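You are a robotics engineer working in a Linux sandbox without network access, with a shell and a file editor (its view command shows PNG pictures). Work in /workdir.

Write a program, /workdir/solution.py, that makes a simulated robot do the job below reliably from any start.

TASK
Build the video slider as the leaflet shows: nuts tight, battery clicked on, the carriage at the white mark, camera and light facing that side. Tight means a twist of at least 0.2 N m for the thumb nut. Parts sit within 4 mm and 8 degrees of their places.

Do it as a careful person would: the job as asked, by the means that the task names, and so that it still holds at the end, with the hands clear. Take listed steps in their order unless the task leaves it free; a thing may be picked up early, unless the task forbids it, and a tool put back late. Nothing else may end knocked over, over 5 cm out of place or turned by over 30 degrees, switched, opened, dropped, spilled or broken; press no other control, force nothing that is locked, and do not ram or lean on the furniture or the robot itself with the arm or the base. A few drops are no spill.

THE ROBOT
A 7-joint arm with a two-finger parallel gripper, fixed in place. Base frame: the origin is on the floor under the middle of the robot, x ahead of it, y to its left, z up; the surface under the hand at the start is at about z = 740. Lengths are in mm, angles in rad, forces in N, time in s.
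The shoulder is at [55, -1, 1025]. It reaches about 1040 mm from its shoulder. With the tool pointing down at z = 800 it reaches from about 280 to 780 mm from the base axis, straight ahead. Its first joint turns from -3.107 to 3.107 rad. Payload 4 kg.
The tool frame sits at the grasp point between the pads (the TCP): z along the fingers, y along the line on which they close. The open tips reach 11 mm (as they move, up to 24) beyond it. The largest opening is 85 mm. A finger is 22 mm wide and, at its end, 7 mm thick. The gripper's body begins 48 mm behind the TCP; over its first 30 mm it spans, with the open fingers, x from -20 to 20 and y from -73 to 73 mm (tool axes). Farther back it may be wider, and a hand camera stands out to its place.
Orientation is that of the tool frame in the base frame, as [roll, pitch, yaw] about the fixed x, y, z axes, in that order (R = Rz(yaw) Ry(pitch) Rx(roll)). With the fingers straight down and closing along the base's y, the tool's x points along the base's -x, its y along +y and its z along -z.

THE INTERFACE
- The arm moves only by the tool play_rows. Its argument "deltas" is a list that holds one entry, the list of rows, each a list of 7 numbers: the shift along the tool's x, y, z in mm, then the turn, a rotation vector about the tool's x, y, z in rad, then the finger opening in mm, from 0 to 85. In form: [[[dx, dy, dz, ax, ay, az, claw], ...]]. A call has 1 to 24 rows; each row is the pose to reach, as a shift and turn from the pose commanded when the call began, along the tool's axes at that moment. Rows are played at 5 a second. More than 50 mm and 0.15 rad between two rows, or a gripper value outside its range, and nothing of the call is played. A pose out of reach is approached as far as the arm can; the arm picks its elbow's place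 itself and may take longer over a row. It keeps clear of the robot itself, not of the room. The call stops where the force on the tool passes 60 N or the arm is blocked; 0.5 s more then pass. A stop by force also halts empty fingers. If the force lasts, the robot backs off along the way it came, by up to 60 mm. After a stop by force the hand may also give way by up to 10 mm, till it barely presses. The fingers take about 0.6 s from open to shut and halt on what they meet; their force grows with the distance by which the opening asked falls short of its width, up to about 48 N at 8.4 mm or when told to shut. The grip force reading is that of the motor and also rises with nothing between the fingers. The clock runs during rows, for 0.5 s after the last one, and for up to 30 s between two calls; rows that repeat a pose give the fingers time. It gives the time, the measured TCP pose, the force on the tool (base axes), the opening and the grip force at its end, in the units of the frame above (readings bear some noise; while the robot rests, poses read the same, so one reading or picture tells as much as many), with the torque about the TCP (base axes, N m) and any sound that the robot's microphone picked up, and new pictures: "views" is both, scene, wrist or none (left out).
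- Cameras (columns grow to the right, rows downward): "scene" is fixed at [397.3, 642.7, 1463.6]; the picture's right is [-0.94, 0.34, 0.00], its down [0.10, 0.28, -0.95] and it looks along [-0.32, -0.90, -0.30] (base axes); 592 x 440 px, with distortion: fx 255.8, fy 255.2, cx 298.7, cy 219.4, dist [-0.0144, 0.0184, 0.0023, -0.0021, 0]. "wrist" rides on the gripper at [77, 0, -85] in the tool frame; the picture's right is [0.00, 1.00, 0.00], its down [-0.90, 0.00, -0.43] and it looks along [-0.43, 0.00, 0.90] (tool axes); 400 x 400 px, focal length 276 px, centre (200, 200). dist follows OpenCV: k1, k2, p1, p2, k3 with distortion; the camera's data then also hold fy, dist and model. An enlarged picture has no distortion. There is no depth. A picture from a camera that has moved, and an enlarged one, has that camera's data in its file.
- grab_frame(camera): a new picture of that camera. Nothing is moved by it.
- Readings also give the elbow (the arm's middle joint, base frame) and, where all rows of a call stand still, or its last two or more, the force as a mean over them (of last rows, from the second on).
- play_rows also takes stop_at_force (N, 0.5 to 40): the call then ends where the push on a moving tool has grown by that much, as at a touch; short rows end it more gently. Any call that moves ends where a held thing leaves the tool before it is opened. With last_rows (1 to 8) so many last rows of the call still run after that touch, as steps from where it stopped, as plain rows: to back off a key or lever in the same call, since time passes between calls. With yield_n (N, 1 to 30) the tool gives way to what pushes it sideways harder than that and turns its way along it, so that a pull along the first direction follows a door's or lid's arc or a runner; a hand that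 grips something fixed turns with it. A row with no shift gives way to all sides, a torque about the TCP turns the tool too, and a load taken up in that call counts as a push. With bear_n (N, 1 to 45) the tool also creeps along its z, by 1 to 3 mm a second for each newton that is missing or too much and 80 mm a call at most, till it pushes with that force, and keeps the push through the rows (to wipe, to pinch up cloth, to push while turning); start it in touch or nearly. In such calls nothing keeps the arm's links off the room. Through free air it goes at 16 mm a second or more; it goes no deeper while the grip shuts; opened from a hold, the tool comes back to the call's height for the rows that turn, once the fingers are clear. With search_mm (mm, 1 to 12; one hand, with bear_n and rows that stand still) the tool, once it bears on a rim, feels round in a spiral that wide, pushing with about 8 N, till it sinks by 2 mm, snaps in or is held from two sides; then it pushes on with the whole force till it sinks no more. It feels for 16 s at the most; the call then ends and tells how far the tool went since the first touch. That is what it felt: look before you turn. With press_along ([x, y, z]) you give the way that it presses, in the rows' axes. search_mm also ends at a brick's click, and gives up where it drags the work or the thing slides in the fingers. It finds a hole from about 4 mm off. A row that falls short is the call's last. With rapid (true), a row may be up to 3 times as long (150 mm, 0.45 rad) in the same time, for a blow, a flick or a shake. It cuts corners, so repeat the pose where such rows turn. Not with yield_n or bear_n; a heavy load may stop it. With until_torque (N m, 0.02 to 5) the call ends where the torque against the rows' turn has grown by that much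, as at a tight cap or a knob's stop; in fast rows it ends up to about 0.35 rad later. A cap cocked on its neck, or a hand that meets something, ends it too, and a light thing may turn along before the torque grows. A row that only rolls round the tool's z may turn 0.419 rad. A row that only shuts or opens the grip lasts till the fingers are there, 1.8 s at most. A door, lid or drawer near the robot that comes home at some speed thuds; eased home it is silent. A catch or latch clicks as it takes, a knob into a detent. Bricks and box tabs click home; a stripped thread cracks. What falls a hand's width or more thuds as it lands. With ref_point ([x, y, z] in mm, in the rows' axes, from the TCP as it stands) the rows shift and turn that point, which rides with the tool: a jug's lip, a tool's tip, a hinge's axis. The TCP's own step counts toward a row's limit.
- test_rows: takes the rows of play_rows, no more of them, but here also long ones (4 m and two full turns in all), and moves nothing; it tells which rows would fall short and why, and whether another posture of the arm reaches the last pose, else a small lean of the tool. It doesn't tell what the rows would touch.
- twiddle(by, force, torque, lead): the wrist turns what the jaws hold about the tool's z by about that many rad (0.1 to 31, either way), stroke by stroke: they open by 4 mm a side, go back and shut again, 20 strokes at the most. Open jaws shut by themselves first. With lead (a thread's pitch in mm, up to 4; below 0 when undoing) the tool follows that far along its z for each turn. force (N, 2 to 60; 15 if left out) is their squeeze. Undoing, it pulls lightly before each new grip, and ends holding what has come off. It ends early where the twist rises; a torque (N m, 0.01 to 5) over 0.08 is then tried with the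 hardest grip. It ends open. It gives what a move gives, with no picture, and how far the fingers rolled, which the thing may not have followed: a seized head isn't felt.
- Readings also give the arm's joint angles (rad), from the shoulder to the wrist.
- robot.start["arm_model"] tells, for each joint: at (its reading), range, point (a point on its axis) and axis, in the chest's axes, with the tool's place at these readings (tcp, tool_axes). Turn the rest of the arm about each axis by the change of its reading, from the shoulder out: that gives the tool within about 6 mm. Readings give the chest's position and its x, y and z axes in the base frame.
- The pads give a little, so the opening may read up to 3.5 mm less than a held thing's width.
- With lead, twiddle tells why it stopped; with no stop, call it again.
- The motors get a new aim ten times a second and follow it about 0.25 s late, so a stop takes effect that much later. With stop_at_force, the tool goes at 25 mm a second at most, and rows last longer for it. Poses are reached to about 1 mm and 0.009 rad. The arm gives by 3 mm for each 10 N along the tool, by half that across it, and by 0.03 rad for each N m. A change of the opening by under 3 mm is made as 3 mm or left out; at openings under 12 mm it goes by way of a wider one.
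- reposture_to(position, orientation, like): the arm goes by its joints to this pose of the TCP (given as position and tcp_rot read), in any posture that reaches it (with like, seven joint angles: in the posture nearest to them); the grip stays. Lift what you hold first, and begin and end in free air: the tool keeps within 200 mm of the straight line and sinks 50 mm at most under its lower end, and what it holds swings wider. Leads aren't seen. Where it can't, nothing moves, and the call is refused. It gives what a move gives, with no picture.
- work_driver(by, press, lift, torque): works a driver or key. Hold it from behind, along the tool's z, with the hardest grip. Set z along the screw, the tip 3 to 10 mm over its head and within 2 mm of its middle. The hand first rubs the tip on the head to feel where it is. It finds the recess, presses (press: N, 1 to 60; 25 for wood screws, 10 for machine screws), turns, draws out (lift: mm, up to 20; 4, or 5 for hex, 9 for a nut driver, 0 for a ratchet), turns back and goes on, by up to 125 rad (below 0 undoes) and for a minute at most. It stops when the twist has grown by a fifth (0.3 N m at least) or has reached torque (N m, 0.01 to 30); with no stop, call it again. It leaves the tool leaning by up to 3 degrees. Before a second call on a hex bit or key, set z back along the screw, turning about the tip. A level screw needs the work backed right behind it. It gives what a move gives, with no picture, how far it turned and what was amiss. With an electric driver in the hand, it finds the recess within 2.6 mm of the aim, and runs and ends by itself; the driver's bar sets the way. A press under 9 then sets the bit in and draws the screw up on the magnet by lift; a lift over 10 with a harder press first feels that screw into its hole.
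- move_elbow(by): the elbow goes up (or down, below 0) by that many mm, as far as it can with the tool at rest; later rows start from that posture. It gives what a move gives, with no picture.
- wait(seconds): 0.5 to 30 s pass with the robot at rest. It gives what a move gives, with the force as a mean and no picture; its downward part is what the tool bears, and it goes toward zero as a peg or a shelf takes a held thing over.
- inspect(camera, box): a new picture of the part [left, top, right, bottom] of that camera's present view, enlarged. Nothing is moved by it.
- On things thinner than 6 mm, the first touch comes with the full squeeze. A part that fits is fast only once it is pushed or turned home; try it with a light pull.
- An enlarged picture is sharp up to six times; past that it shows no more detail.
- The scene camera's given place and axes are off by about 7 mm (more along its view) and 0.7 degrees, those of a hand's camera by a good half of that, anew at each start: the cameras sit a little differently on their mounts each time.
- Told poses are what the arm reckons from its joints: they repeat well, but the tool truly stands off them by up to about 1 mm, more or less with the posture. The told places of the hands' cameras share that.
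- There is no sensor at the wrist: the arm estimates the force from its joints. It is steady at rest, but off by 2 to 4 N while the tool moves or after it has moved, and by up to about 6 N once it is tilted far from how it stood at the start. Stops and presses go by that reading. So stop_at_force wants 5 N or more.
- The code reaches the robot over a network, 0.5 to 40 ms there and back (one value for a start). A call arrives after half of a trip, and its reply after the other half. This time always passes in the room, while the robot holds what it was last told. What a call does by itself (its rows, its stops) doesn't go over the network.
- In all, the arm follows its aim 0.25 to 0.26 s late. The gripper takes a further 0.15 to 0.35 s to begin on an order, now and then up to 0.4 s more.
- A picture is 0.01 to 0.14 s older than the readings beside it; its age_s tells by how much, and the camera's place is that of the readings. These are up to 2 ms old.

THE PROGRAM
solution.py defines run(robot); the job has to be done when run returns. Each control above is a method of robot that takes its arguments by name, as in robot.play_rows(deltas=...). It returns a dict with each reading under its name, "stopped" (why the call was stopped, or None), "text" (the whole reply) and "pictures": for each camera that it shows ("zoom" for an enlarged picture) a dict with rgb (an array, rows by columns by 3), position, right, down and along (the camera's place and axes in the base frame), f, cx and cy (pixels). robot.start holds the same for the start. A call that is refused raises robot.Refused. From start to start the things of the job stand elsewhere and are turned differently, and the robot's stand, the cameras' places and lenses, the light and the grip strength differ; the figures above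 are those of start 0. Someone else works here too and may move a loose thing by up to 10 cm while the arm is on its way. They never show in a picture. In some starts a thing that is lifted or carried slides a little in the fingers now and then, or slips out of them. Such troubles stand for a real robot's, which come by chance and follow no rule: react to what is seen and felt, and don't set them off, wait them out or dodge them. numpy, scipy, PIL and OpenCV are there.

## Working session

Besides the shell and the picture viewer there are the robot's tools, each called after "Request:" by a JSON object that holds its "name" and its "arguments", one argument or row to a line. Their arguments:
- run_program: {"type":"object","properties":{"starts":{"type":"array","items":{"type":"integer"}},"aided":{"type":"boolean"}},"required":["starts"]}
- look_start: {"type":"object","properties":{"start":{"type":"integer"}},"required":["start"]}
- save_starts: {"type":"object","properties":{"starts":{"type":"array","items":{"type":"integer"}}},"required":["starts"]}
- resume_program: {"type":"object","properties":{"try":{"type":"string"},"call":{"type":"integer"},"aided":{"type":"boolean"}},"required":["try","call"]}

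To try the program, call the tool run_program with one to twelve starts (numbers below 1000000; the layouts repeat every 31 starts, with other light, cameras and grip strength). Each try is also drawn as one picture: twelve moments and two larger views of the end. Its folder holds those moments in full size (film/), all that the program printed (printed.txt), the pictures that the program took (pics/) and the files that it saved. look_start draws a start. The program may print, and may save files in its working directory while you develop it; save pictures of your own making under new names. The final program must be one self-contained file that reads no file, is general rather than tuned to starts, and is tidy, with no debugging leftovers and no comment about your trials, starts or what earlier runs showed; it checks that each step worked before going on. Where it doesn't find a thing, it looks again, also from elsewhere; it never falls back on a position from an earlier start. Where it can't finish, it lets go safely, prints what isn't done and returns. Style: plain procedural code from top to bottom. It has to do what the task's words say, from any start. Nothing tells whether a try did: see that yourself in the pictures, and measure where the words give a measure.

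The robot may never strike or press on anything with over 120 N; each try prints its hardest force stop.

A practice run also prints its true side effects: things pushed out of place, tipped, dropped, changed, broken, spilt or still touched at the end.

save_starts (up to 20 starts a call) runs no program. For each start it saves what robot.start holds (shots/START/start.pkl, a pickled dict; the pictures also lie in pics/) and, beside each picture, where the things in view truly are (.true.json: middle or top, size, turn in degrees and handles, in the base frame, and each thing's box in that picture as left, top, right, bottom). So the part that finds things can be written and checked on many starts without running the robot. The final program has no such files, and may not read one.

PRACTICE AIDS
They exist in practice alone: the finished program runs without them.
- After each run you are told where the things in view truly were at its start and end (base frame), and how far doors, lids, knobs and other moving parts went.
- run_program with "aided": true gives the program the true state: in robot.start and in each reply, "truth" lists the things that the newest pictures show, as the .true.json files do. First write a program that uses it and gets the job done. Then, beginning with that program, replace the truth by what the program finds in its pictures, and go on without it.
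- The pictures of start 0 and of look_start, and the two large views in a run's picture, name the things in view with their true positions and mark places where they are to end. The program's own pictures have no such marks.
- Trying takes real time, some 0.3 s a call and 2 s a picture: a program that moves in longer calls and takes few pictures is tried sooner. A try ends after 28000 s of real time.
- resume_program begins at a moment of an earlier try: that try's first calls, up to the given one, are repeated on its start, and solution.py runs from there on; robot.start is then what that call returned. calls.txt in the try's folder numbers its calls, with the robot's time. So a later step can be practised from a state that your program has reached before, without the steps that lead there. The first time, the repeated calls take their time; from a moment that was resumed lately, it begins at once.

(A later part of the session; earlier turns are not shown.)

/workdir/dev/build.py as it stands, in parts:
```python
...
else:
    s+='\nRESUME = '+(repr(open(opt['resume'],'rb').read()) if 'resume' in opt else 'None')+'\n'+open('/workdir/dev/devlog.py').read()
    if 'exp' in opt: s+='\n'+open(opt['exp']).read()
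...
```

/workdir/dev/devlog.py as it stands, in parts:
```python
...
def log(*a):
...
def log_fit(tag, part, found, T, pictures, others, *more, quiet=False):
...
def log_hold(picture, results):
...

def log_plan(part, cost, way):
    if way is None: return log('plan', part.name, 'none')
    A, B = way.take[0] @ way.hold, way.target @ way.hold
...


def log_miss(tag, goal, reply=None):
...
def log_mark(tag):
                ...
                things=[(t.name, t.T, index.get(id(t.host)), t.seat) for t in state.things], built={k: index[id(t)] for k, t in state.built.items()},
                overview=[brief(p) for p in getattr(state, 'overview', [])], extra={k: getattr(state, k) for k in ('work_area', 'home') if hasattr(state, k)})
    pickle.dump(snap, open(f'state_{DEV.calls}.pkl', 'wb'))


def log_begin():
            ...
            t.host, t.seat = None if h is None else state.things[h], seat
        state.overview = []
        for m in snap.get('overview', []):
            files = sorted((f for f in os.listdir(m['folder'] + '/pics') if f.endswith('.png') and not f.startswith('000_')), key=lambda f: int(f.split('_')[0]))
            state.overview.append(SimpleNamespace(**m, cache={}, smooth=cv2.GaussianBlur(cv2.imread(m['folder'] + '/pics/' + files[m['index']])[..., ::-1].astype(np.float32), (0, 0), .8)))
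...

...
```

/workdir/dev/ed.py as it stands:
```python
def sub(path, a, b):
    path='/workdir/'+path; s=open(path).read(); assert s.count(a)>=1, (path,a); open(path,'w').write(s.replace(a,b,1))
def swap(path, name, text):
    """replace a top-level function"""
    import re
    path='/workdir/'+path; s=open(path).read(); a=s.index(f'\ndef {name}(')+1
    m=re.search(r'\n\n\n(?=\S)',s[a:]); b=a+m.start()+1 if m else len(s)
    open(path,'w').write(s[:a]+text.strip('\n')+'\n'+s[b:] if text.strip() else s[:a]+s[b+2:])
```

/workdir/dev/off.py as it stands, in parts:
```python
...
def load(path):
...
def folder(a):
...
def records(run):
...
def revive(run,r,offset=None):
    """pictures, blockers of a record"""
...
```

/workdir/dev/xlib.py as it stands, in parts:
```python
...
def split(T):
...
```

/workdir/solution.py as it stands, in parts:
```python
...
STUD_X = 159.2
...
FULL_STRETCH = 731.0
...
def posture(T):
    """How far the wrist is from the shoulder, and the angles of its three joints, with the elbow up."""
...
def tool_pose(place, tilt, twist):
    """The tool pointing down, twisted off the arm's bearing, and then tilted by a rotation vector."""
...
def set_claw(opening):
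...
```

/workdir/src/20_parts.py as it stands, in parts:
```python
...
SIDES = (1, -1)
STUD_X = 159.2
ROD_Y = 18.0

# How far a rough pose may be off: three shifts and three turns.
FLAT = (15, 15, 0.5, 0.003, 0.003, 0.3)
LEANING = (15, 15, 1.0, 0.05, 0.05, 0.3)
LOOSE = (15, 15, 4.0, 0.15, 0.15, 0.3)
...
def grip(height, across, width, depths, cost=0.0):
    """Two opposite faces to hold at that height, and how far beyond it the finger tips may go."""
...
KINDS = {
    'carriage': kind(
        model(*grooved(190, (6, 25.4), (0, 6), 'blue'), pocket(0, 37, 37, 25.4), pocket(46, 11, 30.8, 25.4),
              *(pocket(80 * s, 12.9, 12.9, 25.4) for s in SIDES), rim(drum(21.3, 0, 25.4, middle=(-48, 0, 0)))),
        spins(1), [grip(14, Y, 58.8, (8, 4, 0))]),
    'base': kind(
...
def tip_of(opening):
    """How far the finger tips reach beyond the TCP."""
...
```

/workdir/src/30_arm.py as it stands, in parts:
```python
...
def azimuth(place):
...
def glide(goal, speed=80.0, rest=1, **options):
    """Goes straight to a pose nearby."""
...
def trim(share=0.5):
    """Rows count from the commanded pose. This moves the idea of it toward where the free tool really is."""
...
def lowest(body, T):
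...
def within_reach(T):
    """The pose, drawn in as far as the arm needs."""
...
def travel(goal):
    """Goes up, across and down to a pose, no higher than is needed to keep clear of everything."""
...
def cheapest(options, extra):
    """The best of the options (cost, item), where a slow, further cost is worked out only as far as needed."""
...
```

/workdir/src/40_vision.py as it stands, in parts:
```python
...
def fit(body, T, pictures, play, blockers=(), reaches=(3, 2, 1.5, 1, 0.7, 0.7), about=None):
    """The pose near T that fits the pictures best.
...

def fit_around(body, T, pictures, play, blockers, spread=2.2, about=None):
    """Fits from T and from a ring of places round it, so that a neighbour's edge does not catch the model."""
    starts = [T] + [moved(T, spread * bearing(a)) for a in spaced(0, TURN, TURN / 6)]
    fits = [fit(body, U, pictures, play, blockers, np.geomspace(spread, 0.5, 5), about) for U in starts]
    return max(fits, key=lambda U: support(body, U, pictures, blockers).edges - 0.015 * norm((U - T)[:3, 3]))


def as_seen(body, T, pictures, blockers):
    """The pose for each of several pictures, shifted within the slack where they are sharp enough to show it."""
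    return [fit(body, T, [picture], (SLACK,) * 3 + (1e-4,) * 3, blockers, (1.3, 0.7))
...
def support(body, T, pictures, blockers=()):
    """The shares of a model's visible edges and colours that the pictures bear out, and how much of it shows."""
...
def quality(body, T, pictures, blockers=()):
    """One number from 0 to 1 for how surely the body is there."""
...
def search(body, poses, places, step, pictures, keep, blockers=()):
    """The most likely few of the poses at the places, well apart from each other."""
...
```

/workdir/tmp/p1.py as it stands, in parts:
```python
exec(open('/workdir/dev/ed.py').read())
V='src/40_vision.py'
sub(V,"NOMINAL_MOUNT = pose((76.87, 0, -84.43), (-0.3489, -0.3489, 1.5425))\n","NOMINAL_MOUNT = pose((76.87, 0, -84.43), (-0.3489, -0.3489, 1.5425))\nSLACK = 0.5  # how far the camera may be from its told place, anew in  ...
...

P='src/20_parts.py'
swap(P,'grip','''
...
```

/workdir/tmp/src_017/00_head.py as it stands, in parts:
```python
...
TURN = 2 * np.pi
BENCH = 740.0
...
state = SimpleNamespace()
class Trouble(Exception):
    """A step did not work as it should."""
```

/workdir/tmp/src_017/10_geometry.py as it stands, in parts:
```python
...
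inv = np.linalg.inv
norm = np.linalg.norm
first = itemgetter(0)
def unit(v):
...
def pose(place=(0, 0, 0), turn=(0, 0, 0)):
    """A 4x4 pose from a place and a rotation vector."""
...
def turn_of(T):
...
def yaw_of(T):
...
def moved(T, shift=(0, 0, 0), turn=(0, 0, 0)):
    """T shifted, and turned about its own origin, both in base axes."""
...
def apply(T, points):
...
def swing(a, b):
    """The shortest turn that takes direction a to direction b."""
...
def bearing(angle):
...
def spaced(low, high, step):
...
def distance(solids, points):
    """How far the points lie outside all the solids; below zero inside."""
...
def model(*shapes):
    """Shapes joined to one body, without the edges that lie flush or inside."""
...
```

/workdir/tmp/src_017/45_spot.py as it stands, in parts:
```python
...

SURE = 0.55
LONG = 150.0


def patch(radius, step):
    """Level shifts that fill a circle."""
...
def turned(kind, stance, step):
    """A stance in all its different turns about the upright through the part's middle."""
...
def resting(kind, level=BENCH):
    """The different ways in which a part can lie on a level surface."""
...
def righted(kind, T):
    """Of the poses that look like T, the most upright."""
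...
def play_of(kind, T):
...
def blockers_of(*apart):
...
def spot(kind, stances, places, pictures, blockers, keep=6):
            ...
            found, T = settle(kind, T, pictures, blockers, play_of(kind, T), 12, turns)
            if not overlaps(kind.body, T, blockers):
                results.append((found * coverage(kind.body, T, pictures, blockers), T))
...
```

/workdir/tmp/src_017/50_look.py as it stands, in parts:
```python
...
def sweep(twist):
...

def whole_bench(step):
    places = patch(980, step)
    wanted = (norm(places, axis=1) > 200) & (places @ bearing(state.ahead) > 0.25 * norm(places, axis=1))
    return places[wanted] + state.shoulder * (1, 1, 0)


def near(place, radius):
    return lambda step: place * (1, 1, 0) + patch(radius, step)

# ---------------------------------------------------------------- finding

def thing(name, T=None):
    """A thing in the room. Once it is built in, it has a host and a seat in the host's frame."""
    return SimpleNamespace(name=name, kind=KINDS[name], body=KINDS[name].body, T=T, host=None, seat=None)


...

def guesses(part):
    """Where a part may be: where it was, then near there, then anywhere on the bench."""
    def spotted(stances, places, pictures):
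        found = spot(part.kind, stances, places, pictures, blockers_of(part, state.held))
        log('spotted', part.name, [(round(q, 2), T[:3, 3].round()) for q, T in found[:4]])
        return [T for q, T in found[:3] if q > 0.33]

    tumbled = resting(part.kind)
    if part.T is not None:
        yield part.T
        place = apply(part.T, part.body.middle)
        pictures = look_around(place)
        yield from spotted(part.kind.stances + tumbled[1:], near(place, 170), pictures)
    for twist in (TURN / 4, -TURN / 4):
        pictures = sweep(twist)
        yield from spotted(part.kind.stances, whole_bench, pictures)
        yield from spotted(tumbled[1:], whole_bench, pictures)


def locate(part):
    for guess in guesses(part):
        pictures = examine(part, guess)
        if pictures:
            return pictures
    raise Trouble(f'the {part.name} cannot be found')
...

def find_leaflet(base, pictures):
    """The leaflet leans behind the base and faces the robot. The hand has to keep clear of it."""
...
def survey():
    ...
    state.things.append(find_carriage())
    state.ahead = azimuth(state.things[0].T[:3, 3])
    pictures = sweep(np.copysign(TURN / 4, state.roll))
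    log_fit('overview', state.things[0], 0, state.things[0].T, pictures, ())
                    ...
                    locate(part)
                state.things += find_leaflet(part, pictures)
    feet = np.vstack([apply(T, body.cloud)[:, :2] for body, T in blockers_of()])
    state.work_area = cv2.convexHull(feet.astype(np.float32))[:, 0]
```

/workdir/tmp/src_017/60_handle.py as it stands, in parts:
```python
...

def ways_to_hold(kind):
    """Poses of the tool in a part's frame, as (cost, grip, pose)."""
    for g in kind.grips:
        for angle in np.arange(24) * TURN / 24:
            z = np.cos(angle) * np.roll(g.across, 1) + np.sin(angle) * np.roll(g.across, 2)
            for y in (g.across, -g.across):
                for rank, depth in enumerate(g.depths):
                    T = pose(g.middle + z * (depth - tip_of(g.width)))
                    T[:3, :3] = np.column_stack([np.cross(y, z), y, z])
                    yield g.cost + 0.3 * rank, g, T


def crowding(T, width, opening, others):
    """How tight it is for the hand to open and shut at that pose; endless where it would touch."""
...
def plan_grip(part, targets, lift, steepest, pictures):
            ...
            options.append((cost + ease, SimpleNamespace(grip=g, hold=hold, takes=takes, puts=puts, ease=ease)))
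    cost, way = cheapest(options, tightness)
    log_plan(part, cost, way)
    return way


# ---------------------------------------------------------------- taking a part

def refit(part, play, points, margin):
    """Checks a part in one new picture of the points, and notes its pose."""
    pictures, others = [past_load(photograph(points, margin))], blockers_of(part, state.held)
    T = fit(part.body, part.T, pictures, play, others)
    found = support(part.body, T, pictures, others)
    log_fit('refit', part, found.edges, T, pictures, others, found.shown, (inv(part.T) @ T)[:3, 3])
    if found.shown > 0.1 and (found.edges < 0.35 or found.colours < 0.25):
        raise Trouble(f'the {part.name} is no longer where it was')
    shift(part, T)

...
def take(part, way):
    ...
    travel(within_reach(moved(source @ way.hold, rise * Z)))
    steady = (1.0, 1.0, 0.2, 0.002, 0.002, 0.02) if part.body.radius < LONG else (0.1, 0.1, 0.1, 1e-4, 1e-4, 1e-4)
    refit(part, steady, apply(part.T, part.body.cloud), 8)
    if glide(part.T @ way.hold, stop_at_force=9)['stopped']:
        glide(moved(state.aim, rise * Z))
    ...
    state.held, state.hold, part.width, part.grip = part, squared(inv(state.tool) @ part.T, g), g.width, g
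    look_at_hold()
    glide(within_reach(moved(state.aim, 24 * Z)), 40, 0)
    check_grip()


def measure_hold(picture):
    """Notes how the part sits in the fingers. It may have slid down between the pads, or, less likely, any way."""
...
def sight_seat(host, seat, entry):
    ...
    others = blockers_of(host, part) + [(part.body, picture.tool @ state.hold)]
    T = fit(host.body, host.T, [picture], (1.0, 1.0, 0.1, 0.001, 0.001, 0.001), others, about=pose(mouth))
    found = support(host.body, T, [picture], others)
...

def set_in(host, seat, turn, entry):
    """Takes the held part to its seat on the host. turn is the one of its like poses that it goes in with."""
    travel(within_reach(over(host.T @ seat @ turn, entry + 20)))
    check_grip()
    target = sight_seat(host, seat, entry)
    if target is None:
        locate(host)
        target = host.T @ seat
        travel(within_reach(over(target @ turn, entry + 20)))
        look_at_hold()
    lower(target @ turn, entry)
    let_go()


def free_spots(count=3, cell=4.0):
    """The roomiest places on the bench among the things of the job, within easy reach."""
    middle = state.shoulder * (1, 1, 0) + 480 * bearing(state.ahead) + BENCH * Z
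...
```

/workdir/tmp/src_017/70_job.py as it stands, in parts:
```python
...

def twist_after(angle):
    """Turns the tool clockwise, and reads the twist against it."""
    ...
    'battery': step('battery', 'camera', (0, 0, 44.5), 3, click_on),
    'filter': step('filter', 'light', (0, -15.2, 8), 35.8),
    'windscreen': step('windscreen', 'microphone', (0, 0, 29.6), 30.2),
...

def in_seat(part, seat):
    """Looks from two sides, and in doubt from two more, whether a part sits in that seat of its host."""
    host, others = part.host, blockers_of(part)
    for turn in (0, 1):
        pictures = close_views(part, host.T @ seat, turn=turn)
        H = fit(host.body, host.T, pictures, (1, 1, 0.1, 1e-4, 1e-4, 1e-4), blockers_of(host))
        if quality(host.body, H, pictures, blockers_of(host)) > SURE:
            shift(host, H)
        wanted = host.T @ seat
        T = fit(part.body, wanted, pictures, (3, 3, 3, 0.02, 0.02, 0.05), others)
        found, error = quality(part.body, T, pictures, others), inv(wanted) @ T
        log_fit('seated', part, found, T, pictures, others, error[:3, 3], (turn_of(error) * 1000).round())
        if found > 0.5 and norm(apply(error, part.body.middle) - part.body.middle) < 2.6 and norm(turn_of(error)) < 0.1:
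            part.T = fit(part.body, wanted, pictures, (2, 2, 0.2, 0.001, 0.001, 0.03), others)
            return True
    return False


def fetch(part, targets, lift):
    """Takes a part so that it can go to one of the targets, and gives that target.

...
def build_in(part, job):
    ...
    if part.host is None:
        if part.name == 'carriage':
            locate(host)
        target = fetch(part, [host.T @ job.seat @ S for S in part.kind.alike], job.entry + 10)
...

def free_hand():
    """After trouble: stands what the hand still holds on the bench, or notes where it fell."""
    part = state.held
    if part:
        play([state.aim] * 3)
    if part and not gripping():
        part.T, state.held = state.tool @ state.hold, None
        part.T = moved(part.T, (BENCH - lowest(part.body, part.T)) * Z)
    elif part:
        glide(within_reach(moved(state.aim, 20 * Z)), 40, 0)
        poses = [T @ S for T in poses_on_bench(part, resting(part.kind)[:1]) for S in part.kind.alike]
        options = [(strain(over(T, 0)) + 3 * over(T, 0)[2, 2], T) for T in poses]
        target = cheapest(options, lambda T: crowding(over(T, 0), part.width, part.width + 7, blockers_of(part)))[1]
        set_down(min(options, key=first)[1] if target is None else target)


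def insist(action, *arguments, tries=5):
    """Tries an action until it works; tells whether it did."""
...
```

View /workdir/tmp/a.png

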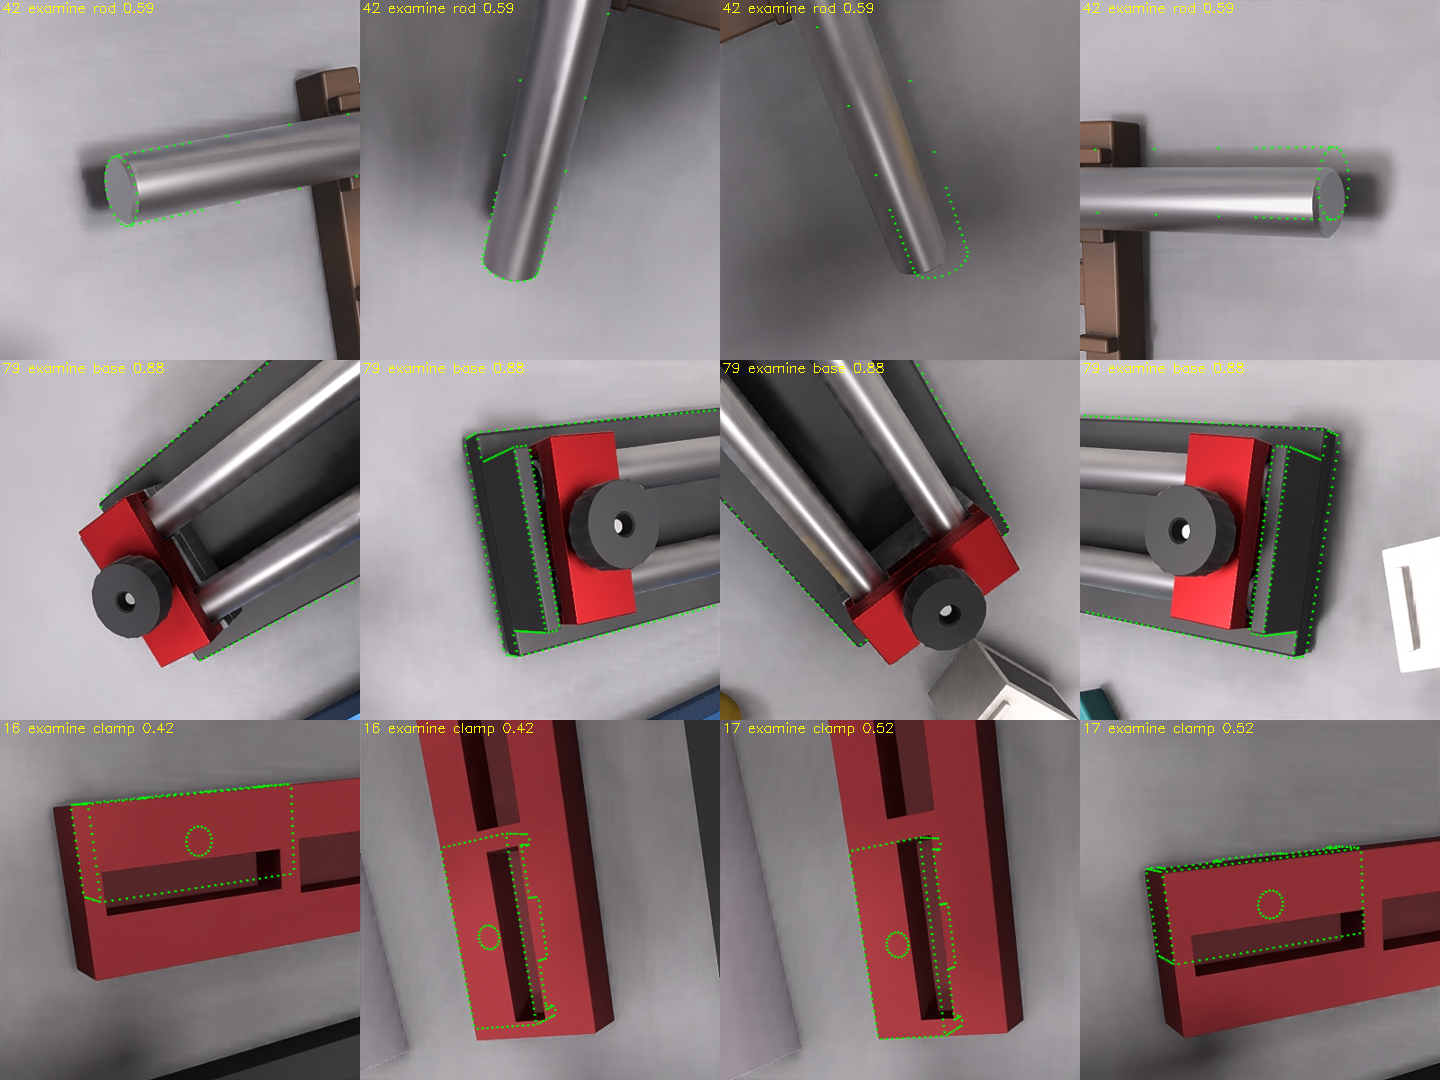

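```bash
cd /workdir; grep -h " survey " runs/017_start7/log.txt | cut -d' ' -f4- | cut -c1-130; cat > tmp/t6.py <<'E'
exec(open('/workdir/dev/off.py').read())
for run in sorted(glob.glob('/workdir/runs/01[67]_*')):
    f=sorted(glob.glob(run+'/state_*.pkl'),key=lambda f:int(f.split('_')[-1][:-4]))[0]
    S=pickle.load(open(f,'rb')); B=[T for n,T,_,_ in S['things'] if n=='base'][0]
    C=[T for n,T,_,_ in S['things'] if n=='carriage'][0]
    a=S['ahead']; F=pose(B[:3,3],Z*(a-np.pi/2))
    P={n:apply(inv(F),T[:3,3]) for n,T,_,_ in S['things'] if T is not None}
    Q=np.array([apply(inv(F),T[:3,3]) for n,T,_,_ in S['things'] if T is not None and n!='leaflet'])
    print(run[-10:],'x',Q[:,0].min().round(),Q[:,0].max().round(),'y',Q[:,1].min().round(),Q[:,1].max().round(),'r',norm(Q[:,:2],axis=1).max().round(),'stand',P['stand'][:2].round(),'leaflet',P.get('leaflet',X)[:2].round(), 'missing',[n for n,T,_,_ in S['things'] if T is None], apply(inv(F),np.array([-65,-853,740])).round() if run.endswith('7') else '')
E
OMP_NUM_THREADS=1 python3 tmp/t6.py
```

```text
base ((0.54 [511 -474 740]) (0.34 [469 -515 740]) (0.30 [439 -545 740]))
stand ((0.62 [162 -551 741]) (0.41 [51 -774 739]) (0.39 [26 -750 739]))
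rod ((0.59 [337 -301 759]) (0.55 [376 -336 759]) (0.54 [377 -335 748]))
rod ((0.55 [376 -336 759]) (0.54 [377 -335 748]) (0.49 [427 -265 748]))
windscreen ((0.57 [313 -509 740]) (0.32 [767 -421 740]) (0.16 [94 -811 740]))
riser ((0.71 [768 -423 740]) (0.41 [773 -431 740]) (0.22 [92 -825 740]))
drive ((0.67 [216 -748 739]) (0.52 [217 -749 739]) (0.33 [222 -741 740]))
battery ((0.70 [392 -456 740]) (0.48 [391 -460 740]) (0.45 [392 -450 740]))
level ((0.39 [711 -216 740]))
clamp ((0.50 [611 -187 740]) (0.49 [-78 -844 740]) (0.46 [-67 -856 740]))
clamp ((0.49 [-78 -844 740]) (0.46 [-67 -856 740]) (0.45 [581 -237 740]))
camera ((0.53 [332 -646 740]) (0.43 [7 -901 740]) (0.21 [231 -667 740]))
light ((0.42 [226 -666 740]) (0.36 [944 359 740]) (0.27 [905 385 740]))
saddle ((0.69 [526 -133 741]) (0.57 [617 -118 740]) (0.32 [536 -151 740]))
saddle ((0.57 [617 -118 740]) (0.26 [-111 -780 740]) (0.25 [263 -420 740]))
microphone ((0.66 [371 -839 740]) (0.24 [295 -392 740]) (0.17 [939 367 740]))
nut ((0.73 [831 -472 740]) (0.43 [758 -279 741]) (0.21 [-122 -768 740]))
nut ((0.43 [758 -279 741]) (0.21 [-122 -768 740]) (0.20 [-109 -780 740]))
post ((0.53 [208 -551 744]) (0.47 [159 -601 740]) (0.47 [208 -551 740]))
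post ((0.47 [165 -595 745]) (0.47 [159 -601 740]) (0.28 [208 -550 745]))
filter ((0.63 [117 -555 746]) (0.37 [127 -544 748]) (0.27 [108 -567 748]))
016_start1 x -300.0 443.0 y -276.0 130.0 r 466.0 stand [ 349. -175.] leaflet [ 83. 161.] missing ['post'] 
016_start2 x -320.0 396.0 y -267.0 111.0 r 408.0 stand [ 286. -171.] leaflet [-71. 146.] missing ['level'] 
016_start3 x -383.0 342.0 y -261.0 118.0 r 432.0 stand [ 280. -224.] leaflet [-86. 177.] missing [] 
016_start7 x -348.0 397.0 y -257.0 252.0 r 401.0 stand [ 276. -224.] leaflet [ 95. 132.] missing ['level', 'light', 'nut'] [ 653. -217.    0.]
017_start4 x -322.0 413.0 y -298.0 82.0 r 458.0 stand [ 355. -221.] leaflet [58. 99.] missing [] 
017_start5 x -366.0 399.0 y -253.0 113.0 r 426.0 stand [ 277. -191.] leaflet [ 88. 148.] missing [] 
017_start6 x -281.0 454.0 y -361.0 160.0 r 454.0 stand [ 263. -174.] leaflet [  8. 166.] missing [] 
017_start7 x -350.0 397.0 y -260.0 252.0 r 401.0 stand [ 275. -227.] leaflet [ 95. 131.] missing [] [ 653. -217.    0.]
017_start8 x -304.0 438.0 y -246.0 194.0 r 451.0 stand [ 293. -183.] leaflet [ 66. 126.] missing [] 
017_start9 x -304.0 440.0 y -276.0 180.0 r 441.0 stand [ 268. -181.] leaflet [ 76. 134.] missing [] 
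```

```bash
cd /workdir && cat > tmp/p2.py <<'E'
exec(open('/workdir/dev/ed.py').read())
V='src/40_vision.py'
swap(V,'fit_around','''
def fit_around(body, T, pictures, play, blockers, spread=2.2, about=None):
    """Fits from T and from poses round it, so that a neighbour's edge or a highlight does not catch the model."""
    starts = [T] + [moved(T, spread * bearing(a)) for a in spaced(0, TURN, TURN / 6)]
    if body.radius > LONG and play[5] > 0.01:
        starts += [T @ pose(side * spread * Y, end * spread / body.radius * Z) for side in SIDES for end in SIDES]
    fits = [fit(body, U, pictures, play, blockers, np.geomspace(spread, 0.5, 5), about) for U in starts]
    return max(fits, key=lambda U: support(body, U, pictures, blockers).edges - 0.015 * norm((U - T)[:3, 3]))
''')
sub('src/45_spot.py',"SURE = 0.55\nLONG = 150.0\n","SURE = 0.55\n")
sub('src/20_parts.py',"ROD_Y = 18.0\n","ROD_Y = 18.0\nLONG = 150.0  # a body of a greater radius is looked at end by end\n")
L='src/50_look.py'
swap(L,'examine','''
def recognise(part, guess, pictures, others):
    """The pose about the guess that close pictures bear out best, as (quality, pose)."""
    kind, results = part.kind, []
    starts = [guess] if play_of(kind, guess) is LOOSE else []
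    if guess[2, 2] > 0.95 and guess[2, 3] < BENCH + 30:
        starts += [pose((*guess[:2, 3], S[2, 3]), yaw_of(guess) * Z) for S in kind.stances]
    for start in starts:
        play = play_of(kind, start)
        turns = turned(kind, start, 3.5) if part.body.radius < LONG and not part.host else ()
        found, T = settle(kind, start, pictures, others, play, 14, turns)
        if found < 0.8:
            T = fit_around(part.body, T, pictures, play, others)
            found = quality(part.body, T, pictures, others)
        results.append((found - 0.05 * (play is LOOSE), T))
    return max(results, key=first)


def examine(part, guess):
    """Looks closely whether the part is about there. If so, notes its pose and gives the pictures."""
    others, guess = blockers_of(part, state.held), righted(part.kind, guess)
    pictures = close_views(part, guess)
    found, T = recognise(part, guess, pictures, others)
    if 0.4 < found < 0.66:
        pictures += close_views(part, T, turn=1.2)
        found, T = recognise(part, T, pictures, others)
    log_fit('examine', part, found, T, pictures, others, len(pictures))
    elsewhere = part.T is None or norm(T[:3, 3] - part.T[:3, 3]) > 20
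    if found < SURE + 0.05 * elsewhere or elsewhere and found < 0.8 and overlaps(part.body, T, others):
        return []
    shift(part, T)
    return pictures
''')
swap(L,'whole_bench','''
def whole_bench(step):
    """The places round the job that the arm can reach."""
    places = patch(580, step) + state.centre * (1, 1, 0)
    out = (places - state.shoulder) * (1, 1, 0)
    return places[(norm(out, axis=1) < 980) & (out @ bearing(state.ahead) > 120)]
''')
sub(L,'''    state.ahead = azimuth(state.things[0].T[:3, 3])
''','''    state.centre = state.things[0].T[:3, 3]
    state.ahead = azimuth(state.centre)
''')
sub(L,'''                state.things += find_leaflet(part, pictures)
''','''                state.centre = part.T[:3, 3]
                state.things += find_leaflets(pictures)
''')
swap(L,'find_leaflet','''
def find_leaflets(pictures):
    """Leaflets lean along the back of the bench, one of them behind the base. The hand has to keep clear of them."""
    kind, leaflets = KINDS['leaflet'], []
    turns = [pose(Z * (BENCH + 2), Z * (state.ahead - TURN / 4 + a)) @ pose(turn=1.05 * X) for a in spaced(-1, 1, 0.05)]
    middles = [state.centre + 120 * bearing(state.ahead)]
    for middle in middles:
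        rough = search(kind.body, turns, near(middle, 160)(9), 9, pictures, 4)
        found, T = max([(0, None)] + [settle(kind, T, pictures, blockers_of(), LEANING, 12) for T in rough], key=first)
        log('leaflet', found, T if T is None else T[:3, 3].round())
        if found > 0.45:
            middles += [] if leaflets else [T[:3, 3] + 570 * s * T[:3, 0] for s in SIDES]
            leaflets.append(thing('leaflet', T))
    return leaflets
''')
sub('dev/devlog.py',"('work_area', 'home')","('work_area', 'home', 'centre')")
sub('dev/devlog.py',"        state.overview = []\n","        state.overview = []\n        state.centre = getattr(state, 'centre', state.things[1].T[:3, 3])\n")
E
python3 tmp/p2.py; grep -h " leaflet" runs/01[67]*/log.txt | cut -d' ' -f4- | cut -c1-100; cat > tmp/t7.py <<'E'
exec(open('/workdir/dev/off.py').read())
from collections import defaultdict
Q=defaultdict(list)
for a in ['17:4','17:5','17:6','17:7','17:8','17:9']:
    run=folder(a); R=records(run)
    f=sorted(glob.glob(run+'/state_*.pkl'),key=lambda f:int(f.split('_')[-1][:-4]))[0]; S=pickle.load(open(f,'rb'))
    state.things=[thing(n,T) for n,T,_,_ in S['things'][:2]]; state.ahead=S['ahead']; state.centre=state.things[1].T[:3,3]; state.held=None
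    for n,r in R.items():
        if r['tag']=='overview':
            pics,_=revive(run,r); t=time.time(); L=find_leaflets(pics); print(a,[(inv(L[0].T)@l.T)[:3,3].round() for l in L[1:]],f'{time.time()-t:.1f}s')
        if r['tag']=='examine':
            pics,others=revive(run,r); p=thing(r['name'])
            q,U=recognise(p,r['T'],pics,others); Q[r['name']].append(round(float(q),2))
            if q<0.68: print(a,n,r['name'],round(r['q'],2),round(q,2))
for k,v in Q.items(): print(k,len(v),sorted(v)[:5],np.median(v))
E
OMP_NUM_THREADS=1 python3 tmp/t7.py | sed 's/np.float64//g'
```

```text
((0.94 [627 455 741]) (0.60 [548 528 742]) (0.49 [501 426 742]) (0.68 [596 485 738]))
((1.00 [618 -515 744]) (0.48 [513 -466 744]) (0.67 [541 -593 743]) (0.42 [463 -520 744]))
((1.00 [640 -439 746]) (0.61 [499 -401 742]) (0.62 [542 -359 741]) (0.65 [567 -519 747]))
((0.82 [554 -630 740]) (0.55 [569 -604 740]) (0.43 [504 -539 742]) (0.41 [550 -493 742]))
((0.88 [570 -606 744]) (0.51 [540 -564 741]) (0.59 [485 -677 742]) (0.56 [655 -536 743]))
((0.99 [534 -653 744]) (0.47 [531 -512 743]) (0.49 [502 -545 742]) (0.71 [509 -682 743]))
((0.99 [457 -635 742]) (0.45 [393 -535 743]) (0.54 [368 -560 742]) (0.73 [530 -552 742]))
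((0.80 [553 -630 740]) (0.40 [505 -538 742]) (0.54 [574 -596 739]) (0.38 [555 -487 744]))
((1.00 [510 -647 744]) (0.69 [490 -587 749]) (0.68 [463 -616 749]) (0.62 [532 -544 747]))
((0.99 [550 -566 743]) (0.66 [632 -492 742]) (0.60 [489 -622 742]) (0.67 [577 -540 746]))
leaflet 0.87147715886192 [ 570. -606.  745.]
leaflet 0.9694053271073125 [   86. -1090.   742.]
leaflet 0.37900163981670815 [ 944. -107.  743.]
17:4 [array([682.,  24., -61.])] 2.4s
leaflet 0.9948906397308316 [ 534. -653.  743.]
leaflet 0.9387809840685377 [   83. -1087.   743.]
leaflet 0.46663069123877793 [968. -88. 743.]
17:5 [array([623., -29.,  41.]), array([-711.,  -19.,   46.])] 2.4s
17:5 14 saddle 0.12 0.13
leaflet 0.9954540885929806 [ 457. -635.  743.]
leaflet 0.58607534349398 [  -74. -1069.   743.]
leaflet 0.43897950971603167 [ 887. -143.  742.]
17:6 [array([676., -52.,  99.])] 2.3s
leaflet 0.8646142105954648 [ 552. -630.  742.]
leaflet 0.2611316585817506 [ 316. -956.  744.]
leaflet 0.4749850617220749 [ 981. -119.  741.]
17:7 [array([-659.,   57.,  -91.])] 2.2s
17:7 16 clamp 0.42 0.5
17:7 17 clamp 0.52 0.51
leaflet 0.9978674203747678 [ 511. -647.  743.]
leaflet 0.556526646199734 [   90. -1082.   743.]
leaflet 0.4164024313393455 [ 897. -120.  743.]
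17:8 [array([605.,   7., -16.])] 2.4s
leaflet 0.9938135858951828 [ 550. -566.  743.]
leaflet 0.9869992200427176 [   85. -1016.   743.]
leaflet 0.6193054381010863 [977. -45. 741.]
17:9 [array([647.,  10., -19.]), array([-667.,  -50.,   85.])] 2.5s
base 13 [0.81, 0.82, 0.83, 0.83, 0.83] 0.84
rod 28 [0.77, 0.78, 0.78, 0.79, 0.79] 0.82
camera 9 [0.77, 0.83, 0.84, 0.85, 0.85] 0.85
post 16 [0.92, 0.93, 0.93, 0.94, 0.94] 0.945
saddle 15 [0.13, 0.84, 0.85, 0.86, 0.86] 0.89
clamp 16 [0.5, 0.51, 0.85, 0.9, 0.91] 0.95
nut 17 [0.78, 0.8, 0.8, 0.8, 0.81] 0.85
carriage 7 [0.86, 0.88, 0.9, 0.93, 0.94] 0.93
level 8 [1.0, 1.0, 1.0, 1.0, 1.0] 1.0
riser 8 [0.94, 0.95, 0.96, 0.98, 0.98] 0.98
drive 6 [0.9, 0.91, 0.96, 0.97, 0.98] 0.965
light 7 [0.91, 0.93, 0.94, 0.95, 0.95] 0.95
microphone 11 [0.87, 0.89, 0.89, 0.89, 0.89] 0.9
battery 5 [0.92, 0.98, 0.99, 0.99, 1.0] 0.99
filter 11 [0.89, 0.93, 0.94, 0.94, 0.96] 0.96
windscreen 6 [0.98, 0.98, 0.98, 0.98, 0.99] 0.98
stand 1 [0.94] 0.94
```

```bash
cd /workdir && cat > tmp/p3.py <<'E'
exec(open('/workdir/dev/ed.py').read())
L='src/50_look.py'
sub(L,"        if found > 0.45:\n","        if found > (0.8 if leaflets else SURE):\n")
sub(L,"570 * s","640 * s")
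sub(L,"9, pictures, 4)","9, pictures, 6)")
sub(L,"0.4 < found < 0.66","0.4 < found < 0.68")
sub(L,"SURE + 0.05 * elsewhere","SURE + 0.08 * elsewhere")
H='src/60_handle.py'
swap(H,'ways_to_hold','''
def ways_to_hold(kind):
    """Poses of the tool in a part's frame, as (cost, grip, pose)."""
    for g in kind.grips:
        upright = X if g.across[2] else Z
        for angle in np.arange(48) * TURN / 48:
            z = np.cos(angle) * upright + np.sin(angle) * np.cross(g.across, upright)
            for y in (g.across, -g.across):
                for rank, depth in enumerate(g.depths):
                    T = pose(g.middle + z * (depth - tip_of(g.width)))
                    T[:3, :3] = np.column_stack([np.cross(y, z), y, z])
                    yield g.cost + 0.3 * rank, g, T
''')
sub(H,'''    cost, way = cheapest(options, tightness)
    log_plan(part, cost, way)
    return way
''','''    cost, way = cheapest(options, tightness)
    log_plan(part, cost, way, pictures)
    return way
''')
sub('dev/devlog.py','''def log_plan(part, cost, way):
''','''def log_plan(part, cost, way, pictures):
    if not pictures and way: return
''')
swap(H,'refit','''
def refit(part):
    """Checks from close by that a part is still there, and notes its pose."""
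    pictures, others = [past_load(photograph(apply(part.T, part.body.cloud), 8))], blockers_of(part)
    T = fit_around(part.body, part.T, pictures, (1, 1, 0.2, 0.002, 0.002, 0.5 / part.body.radius), others, 1.5)
    found = support(part.body, T, pictures, others)
    log_fit('refit', part, found.edges, T, pictures, others, found.shown, (inv(part.T) @ T)[:3, 3])
    if found.shown > 0.1 and (found.edges < 0.35 or found.colours < 0.25):
        raise Trouble(f'the {part.name} is no longer where it was')
    if part.body.radius < LONG:
        shift(part, T)
''')
sub(H,'''    steady = (1.0, 1.0, 0.2, 0.002, 0.002, 0.02) if part.body.radius < LONG else (0.1, 0.1, 0.1, 1e-4, 1e-4, 1e-4)
    refit(part, steady, apply(part.T, part.body.cloud), 8)
''','''    refit(part)
''')
sub(H,'''    look_at_hold()
    glide(within_reach(moved(state.aim, 24 * Z)), 40, 0)
''','''    look_at_hold(FRESH_GRIP)
    glide(within_reach(moved(state.aim, 24 * Z)), 40, 0)
''')
sub(H,'''# ---------------------------------------------------------------- taking a part

''','''# ---------------------------------------------------------------- taking a part

# How a part may lie off its known pose in the fingers: (doubt, reach, play), with z pointing down.
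# Once it is lifted it may have slid down between the pads or, less likely, any way.
FRESH_GRIP = ((0.0, 1.0, (0.8, 0.6, 0.15, 0.004, 0.008, 0.004)), (0.05, 2.5, (1.5, 0.6, 0.15, 0.004, 0.008, 0.004)),
              (0.3, 6.0, (4.0, 0.6, 2.0, 0.006, 0.15, 0.006)))
LIFTED = ((0.0, 1.0, (0.1, 0.15, 0.5, 0.002, 0.005, 0.002)), (0.1, 4.0, (0.05, 0.15, 5.0, 0.002, 0.003, 0.002)),
          (0.15, 9.0, (0.05, 0.15, 8.0, 0.002, 0.003, 0.002)), (0.25, 6.0, (4.0, 0.15, 4.0, 0.004, 0.15, 0.004)))


''')
swap(H,'measure_hold','''
def measure_hold(picture, cases=LIFTED):
    """Notes how the part sits in the fingers."""
    part, others = state.held, blockers_of(state.held)
    if part.body.radius > LONG:
        return
    down = unit(-picture.tool[2, :3] * (1, 0, 1))
    about = picture.tool @ pose(apply(state.hold, part.grip.middle), swing(Z, down))
    results = []
    for doubt, reach, play in cases:
        T = fit(part.body, picture.tool @ state.hold, [picture], play, others, np.geomspace(reach, 0.4, 9), about)
        results.append((support(part.body, T, [picture], others).edges - doubt, T))
    log_hold(picture, results)
    state.hold = inv(picture.tool) @ max(results, key=first)[1]
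''')
swap(H,'look_at_hold','''
def look_at_hold(cases=LIFTED):
    measure_hold(photograph(apply(state.tool @ state.hold, state.held.body.cloud), 9), cases)
''')
sub(H,"    T = fit(host.body, host.T, [picture], (1.0, 1.0, 0.1, 0.001, 0.001, 0.001), others, about=pose(mouth))","    T = fit_around(host.body, host.T, [picture], (1, 1, 0.1, 0.001, 0.001, 0.001), others, about=pose(mouth))")
swap(H,'lower','''
def lower(target, entry, rings=((0.9, 5, 2),)):
    """Lowers the held part into its seat, and tells whether it went in.

    Where it lands on the rim, it is lifted and tried a little aside, on rings (radius, tries, stride).
    """
    aside = [radius * bearing(k * stride * TURN / count) for radius, count, stride in rings for k in range(count)]
    for offset in [0 * X] + aside:
        goal = moved(target, offset)
        glide(over(goal, entry + 2.5), 50, 2)
        trim()
        log_miss('above', goal)
        glide(over(goal, entry - 4.5), 12, stop_at_force=12)
        log_miss('landed', goal)
        before = entry
        while before > 2 and height_over(target) < before - 1.2 and gripping():
            before = height_over(target)
            glide(over(goal, -3), 35, stop_at_force=14)
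            log_miss('pushed', goal)
        check_grip()
        if height_over(target) < np.clip(entry - 5, min(2, 0.55 * entry), 9):
            return True
        glide(over(goal, max(entry, height_over(target)) + 2.5), 30, 0)
        look_at_hold()
    return False
''')
swap(H,'set_in','''
def set_in(host, seat, turn, entry):
    """Takes the held part to its seat on the host. turn is the one of its like poses that it goes in with."""
    rings = ((0.9, 5, 2), (1.8, 11, 3))
    for attempt in range(3):
        if attempt:
            locate(host)
        travel(within_reach(over(host.T @ seat @ turn, entry + 20)))
        check_grip()
        target = sight_seat(host, seat, entry)
        if target is None and attempt:
            target = host.T @ seat
        if target is not None and lower(target @ turn, entry, rings[:attempt + 1]):
            return let_go()
    raise Trouble(f'the {state.held.name} does not go in')
''')
s=open('/workdir/'+H).read()
s+='''

def stage(part, pictures):
    """Stands a part on a free spot of the bench; one that is upside down is first laid on its side."""
    spots = poses_on_bench(part, resting(part.kind))
    for wanted in ([T for T in spots if T[2, 2] > 0.9], [T for T in spots if abs(T[2, 2]) < 0.1]):
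        way = plan_grip(part, wanted, 20, 1.15, pictures) if wanted else None
        if way:
            take(part, way)
            set_down(way.target)
            return True
    return False


def loose_near(body, T, apart):
    """The loose parts that are within a hand's breadth of a body, the nearest first."""
    loose = [t for t in state.things if t.kind.grips and t.host is None and t.T is not None and t is not apart]
    gaps = [(distance(body.solids, apply(inv(T) @ t.T, t.body.middle)), t) for t in loose if t.body.radius < LONG]
    return [t for gap, t in sorted(gaps, key=first) if gap < 130]


def make_way(part, target):
    """Moves those loose parts aside that the hand could not get at once the part is at its target."""
    for other in loose_near(part.body, target, part):
        lying = part.T
        part.T = moved(target, 4 * unit((other.T - target)[:3, 3] * (1, 1, 0)) + 4 * Z)
        hemmed_in = not plan_grip(other, [other.T @ S for S in other.kind.alike], 25, 1.15, [])
        part.T = lying
        if hemmed_in and other.kind.play is FLAT:
            stage(other, locate(other))


def fetch(part, targets, lift):
    """Takes a part so that it can go to one of the targets, and gives that target.

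    A part that lies too far off or on its side is first stood on a free spot, and so is one that is in its way.
    """
    for _ in range(4):
        pictures = locate(part)
        way = plan_grip(part, targets, lift, 0.6, pictures)
        if way:
            take(part, way)
            return way.target
        neighbours = [t for t in loose_near(part.body, part.T, part) if t.kind.play is FLAT]
        if not (stage(part, pictures) or any(stage(t, locate(t)) for t in neighbours[:2])):
            break
    raise Trouble(f'the {part.name} cannot be gripped')
'''
open('/workdir/'+H,'w').write(s)
J='src/70_job.py'
swap(J,'fetch','')
sub(J,"(0, -15.2, 8), 35.8)","(0, -15.2, 7.8), 36)")
swap(J,'in_seat','''
def in_seat(part, seat):
    """Looks from two sides, and in doubt from two more, whether a part sits in that seat of its host."""
    host, pictures = part.host, []
    for turn in (0, 1.2):
        pictures += close_views(part, host.T @ seat, turn=turn)
        H = fit_around(host.body, host.T, pictures, (1, 1, 0.1, 1e-4, 1e-4, 1e-4), blockers_of(host))
        if quality(host.body, H, pictures, blockers_of(host)) > SURE:
            shift(host, H)
        elif turn:
            locate(host)
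        wanted, others = host.T @ seat, blockers_of(part)
        T = fit_around(part.body, wanted, pictures, (3, 3, 3, 0.02, 0.02, 0.05), others, 1.5)
        found, error = quality(part.body, T, pictures, others), inv(wanted) @ T
        log_fit('seated', part, found, T, pictures, others, error[:3, 3], (turn_of(error) * 1000).round())
        if found > 0.5 and norm(apply(error, part.body.middle) - part.body.middle) < 2.6 and norm(turn_of(error)) < 0.1:
            part.T = fit(part.body, wanted, pictures, (2, 2, 0.2, 0.001, 0.001, 0.03), others)
            return True
    return False
''')
sub(J,'''            locate(host)
        target = fetch(''','''            locate(host)
        make_way(part, host.T @ job.seat)
        target = fetch(''')
swap(J,'free_hand','''
def free_hand():
    """After trouble: puts what the hand still holds back where it was, or notes where it fell."""
    part = state.held
    if part:
        play([state.aim] * 3)
    if part and not gripping():
        part.T, state.held = state.tool @ state.hold, None
        part.T = moved(part.T, (BENCH - lowest(part.body, part.T)) * Z)
    elif part:
        glide(within_reach(moved(state.aim, 20 * Z)), 40, 0)
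        travel(within_reach(over(part.T, 24)))
        look_at_hold()
        if not lower(part.T, 15):
            glide(over(part.T, 0), 25, stop_at_force=8)
        let_go()
''')
E
python3 tmp/p3.py; cat > tmp/t8.py <<'E'
exec(open('/workdir/dev/off.py').read())
def restore(f):
    S=pickle.load(open(f,'rb'))
    state.things=[thing(n,T) for n,T,_,_ in S['things']]
    for t,(_,_,h,seat) in zip(state.things,S['things']): t.host,t.seat=None if h is None else state.things[h],seat
    state.built={k:state.things[i] for k,i in S['built'].items()}; state.held=None; state.shoulder=np.array([58,0,1025.]); state.ahead=S['ahead']
def show(part,way):
    if not way: return print(part.name,'none')
    A,B=way.take[0]@way.hold,way.target@way.hold
    print(part.name,way.grip.across,way.take[1],way.hold[:3,3],'tilt',np.arccos(-A[2,2]).round(2),np.arccos(-B[2,2]).round(2),'crowd',crowding(A,way.grip.width,way.grip.width+way.take[1],blockers_of(part)))
if __name__=='__main__':
  for f,title in (('017_start5/state_647.pkl','microphone'),('017_start7/state_357.pkl','right nut')):
    restore('/workdir/runs/'+f); job=STEPS[title]; part=[t for t in named(job.name) if t.host is None][0]; host=state.built[job.host]
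    t=time.time(); show(part,plan_grip(part,[host.T@job.seat@S for S in part.kind.alike],job.entry+10,.6,[])); print(time.time()-t)
    t=time.time(); show(part,plan_grip(part,[part.T@S for S in part.kind.alike],25,1.15,[])); print(time.time()-t)
E
OMP_NUM_THREADS=1 python3 tmp/t8.py
```

```text
microphone [0.87 0.5  0.  ] 15 [-0.65  1.12 53.86] tilt 0.13 0.13 crowd 0.003746707333960521
0.8020002841949463
microphone [0.87 0.5  0.  ] 15 [-0.65  1.12 53.86] tilt 0.13 0.13 crowd 0.003746707333960521
0.776747465133667
nut none
0.14667439460754395
nut [0. 1. 0.] 15 [-13.71   0.    27.87] tilt 0.65 0.65 crowd 0.101170801656805
0.9964795112609863
```

```bash
cd /workdir && cat > tmp/p4.py <<'E'
exec(open('/workdir/dev/ed.py').read())
S='src/45_spot.py'
swap(S,'overlaps','''
def overlaps(kind, T, blockers):
    """Whether the upper half of a part would be inside something else; if it stands as usual, also just over it."""
    body, middle = kind.body, apply(T, kind.body.middle)
    rises = (0, 6) if play_of(kind, T) is LOOSE else (-12, -6, 0, 6)
    points = np.vstack([upper_half(body, T) + rise * Z for rise in rises])
    return any(distance(other.solids, apply(inv(U), points)).min() < -3 for other, U in blockers
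               if norm(apply(U, other.middle) - middle) < body.radius + other.radius)
''')
sub(S,"overlaps(kind.body, T, blockers)","overlaps(kind, T, blockers)")
L='src/50_look.py'
sub(L,"overlaps(part.body, T, others)","overlaps(part.kind, T, others)")
swap(L,'guesses','''
def guesses(part):
    """Where a part may be: where it was, near there on the bench or on top of something, then anywhere."""
    def spotted(stances, places, pictures):
        found = spot(part.kind, stances, places, pictures, blockers_of(part, state.held))
        log('spotted', part.name, [(round(q, 2), T[:3, 3].round(), T[2, :3].round(1)) for q, T in found[:4]])
        return [T for q, T in found[:3] if q > 0.3]

    tumbled = resting(part.kind)[1:] if part.kind.grips else []
    if part.T is not None:
        yield part.T
        place = apply(part.T, part.body.middle)
        pictures = look_around(place)
        if part.host:
            yield from spotted([moved(part.T, -place * (1, 1, 0))], near(place, 120), pictures)
            return
        yield from spotted(part.kind.stances + tumbled, near(place, 170), pictures)
        if part.kind.grips:
            yield from spotted([T for h in LEDGES for T in resting(part.kind, BENCH + h)], near(place, 90), pictures)
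    for twist in (TURN / 4, -TURN / 4):
        pictures = sweep(twist)
        yield from spotted(part.kind.stances, whole_bench, pictures)
        yield from spotted(tumbled, whole_bench, pictures)
''')
sub(L,'''# ---------------------------------------------------------------- finding

''','''# ---------------------------------------------------------------- finding

LEDGES = (12, 20, 40, 60)  # the tops of the base, the stand, the rods and the carriage


''')
J='src/70_job.py'
sub(J,'''def twist_after(angle):''','''def draw_in(base):
    """Where a stud is too far off for the upright tool, slides that end of the base a little nearer."""
    for s in SIDES:
        stud = apply(base.T, np.array([s * STUD_X, 0, 47]))
        excess = posture(tool_pose(stud + 30 * Z, (0, 0, 0), 0)).stretch - (FULL_STRETCH - 19)
        if excess > 0:
            out = bearing(azimuth(stud))
            pinch = tool_pose(stud, (0.15 + excess / 250) * np.cross(out, Z), 0) @ pose(-tip_of(6) * Z)
            locate(base)
            set_claw(24)
            pinch = moved(pinch, apply(base.T, np.array([s * STUD_X, 0, 47])) - stud)
            travel(moved(pinch, 25 * Z))
            if not glide(pinch, stop_at_force=9)['stopped']:
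                set_claw(0)
                glide(moved(pinch, -(excess + 4) * out), 20, stop_at_force=25)
                set_claw(24)
            glide(moved(state.aim, 25 * Z))
            locate(base)


def twist_after(angle):''')
E
python3 tmp/p4.py && python3 - <<'E'
exec(open('/workdir/dev/ed.py').read())
J='src/70_job.py'
swap(J,'draw_in','''
def far_stud(base):
    """The place of the farther stud, and by how much it is too far off for the upright tool."""
    studs = [apply(base.T, np.array([s * STUD_X, 0, 47])) for s in SIDES]
    return max(((posture(tool_pose(p + 30 * Z, (0, 0, 0), 0)).stretch - FULL_STRETCH + 19, p) for p in studs), key=first)


def draw_in(base):
    """Slides the far end of the base a little nearer, by its stud, if the nut could not be turned there."""
    if far_stud(base)[0] < 0:
        return
    locate(base)
    excess, stud = far_stud(base)
    out = bearing(azimuth(stud))
    pinch = tool_pose(stud, (0.15 + excess / 250) * np.cross(out, Z), 0) @ pose(-tip_of(6) * Z)
    set_claw(24)
    travel(moved(pinch, 25 * Z))
    if not glide(pinch, stop_at_force=9)['stopped']:
        set_claw(0)
        glide(moved(pinch, -max(excess + 5, 0) * out), 20, stop_at_force=25)
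        set_claw(24)
    glide(moved(state.aim, 25 * Z))
    locate(base)
''')
sub(J,'"""The place of the farther stud, and by how much it is too far off for the upright tool."""','"""By how much the farther stud is too far off for the upright tool, and its place."""')
sub(J,'''        if part.name == 'carriage':
''','''        if part.name == 'saddle':
            draw_in(host)
        if part.name == 'carriage':
''')
E
python3 dev/build.py && python3 -m pyflakes solution.py 2>&1 | head; du -sh runs
```

```text
1948 lines
python3.13: No module named pyflakes
1.4G	runs
```

```bash
cd /workdir && cat > dev/lint.py <<'E'
"""undefined and unused names in solution.py"""
import ast,builtins,symtable,re
s=open('/workdir/solution.py').read(); top=symtable.symtable(s,'s','exec')
defined={x.get_name() for x in top.get_symbols() if x.is_assigned() or x.is_imported() or x.is_namespace()}
def walk(t):
    for x in t.get_symbols():
        if x.is_global() and x.is_referenced() and x.get_name() not in defined and not hasattr(builtins,x.get_name()): print('undefined',x.get_name(),'in',t.get_name())
    for c in t.get_children(): walk(c)
walk(top)
for n in defined:
    if len(re.findall(r'\b'+n+r'\b',s))<2: print('unused',n)
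for f in ast.walk(ast.parse(s)):
    if isinstance(f,ast.FunctionDef) and not f.name.startswith('log'):
        st={n.id for n in ast.walk(f) if isinstance(n,ast.Name) and isinstance(n.ctx,ast.Store)}|{a.arg for a in f.args.args}
        ld={n.id for n in ast.walk(f) if isinstance(n,ast.Name) and isinstance(n.ctx,ast.Load)}
        for n in st-ld-{'_'}: print('unused local',n,'in',f.name)
body=s.split('\nRESUME = ')[0]
for k,l in enumerate(body.split('\n')):
    if len(l)>122: print('long',k+1,len(l))
E
python3 dev/lint.py
```

```text
undefined experiment in run
unused rays_of
unused log_truth
unused local cost in viewpoint
long 861 123
```

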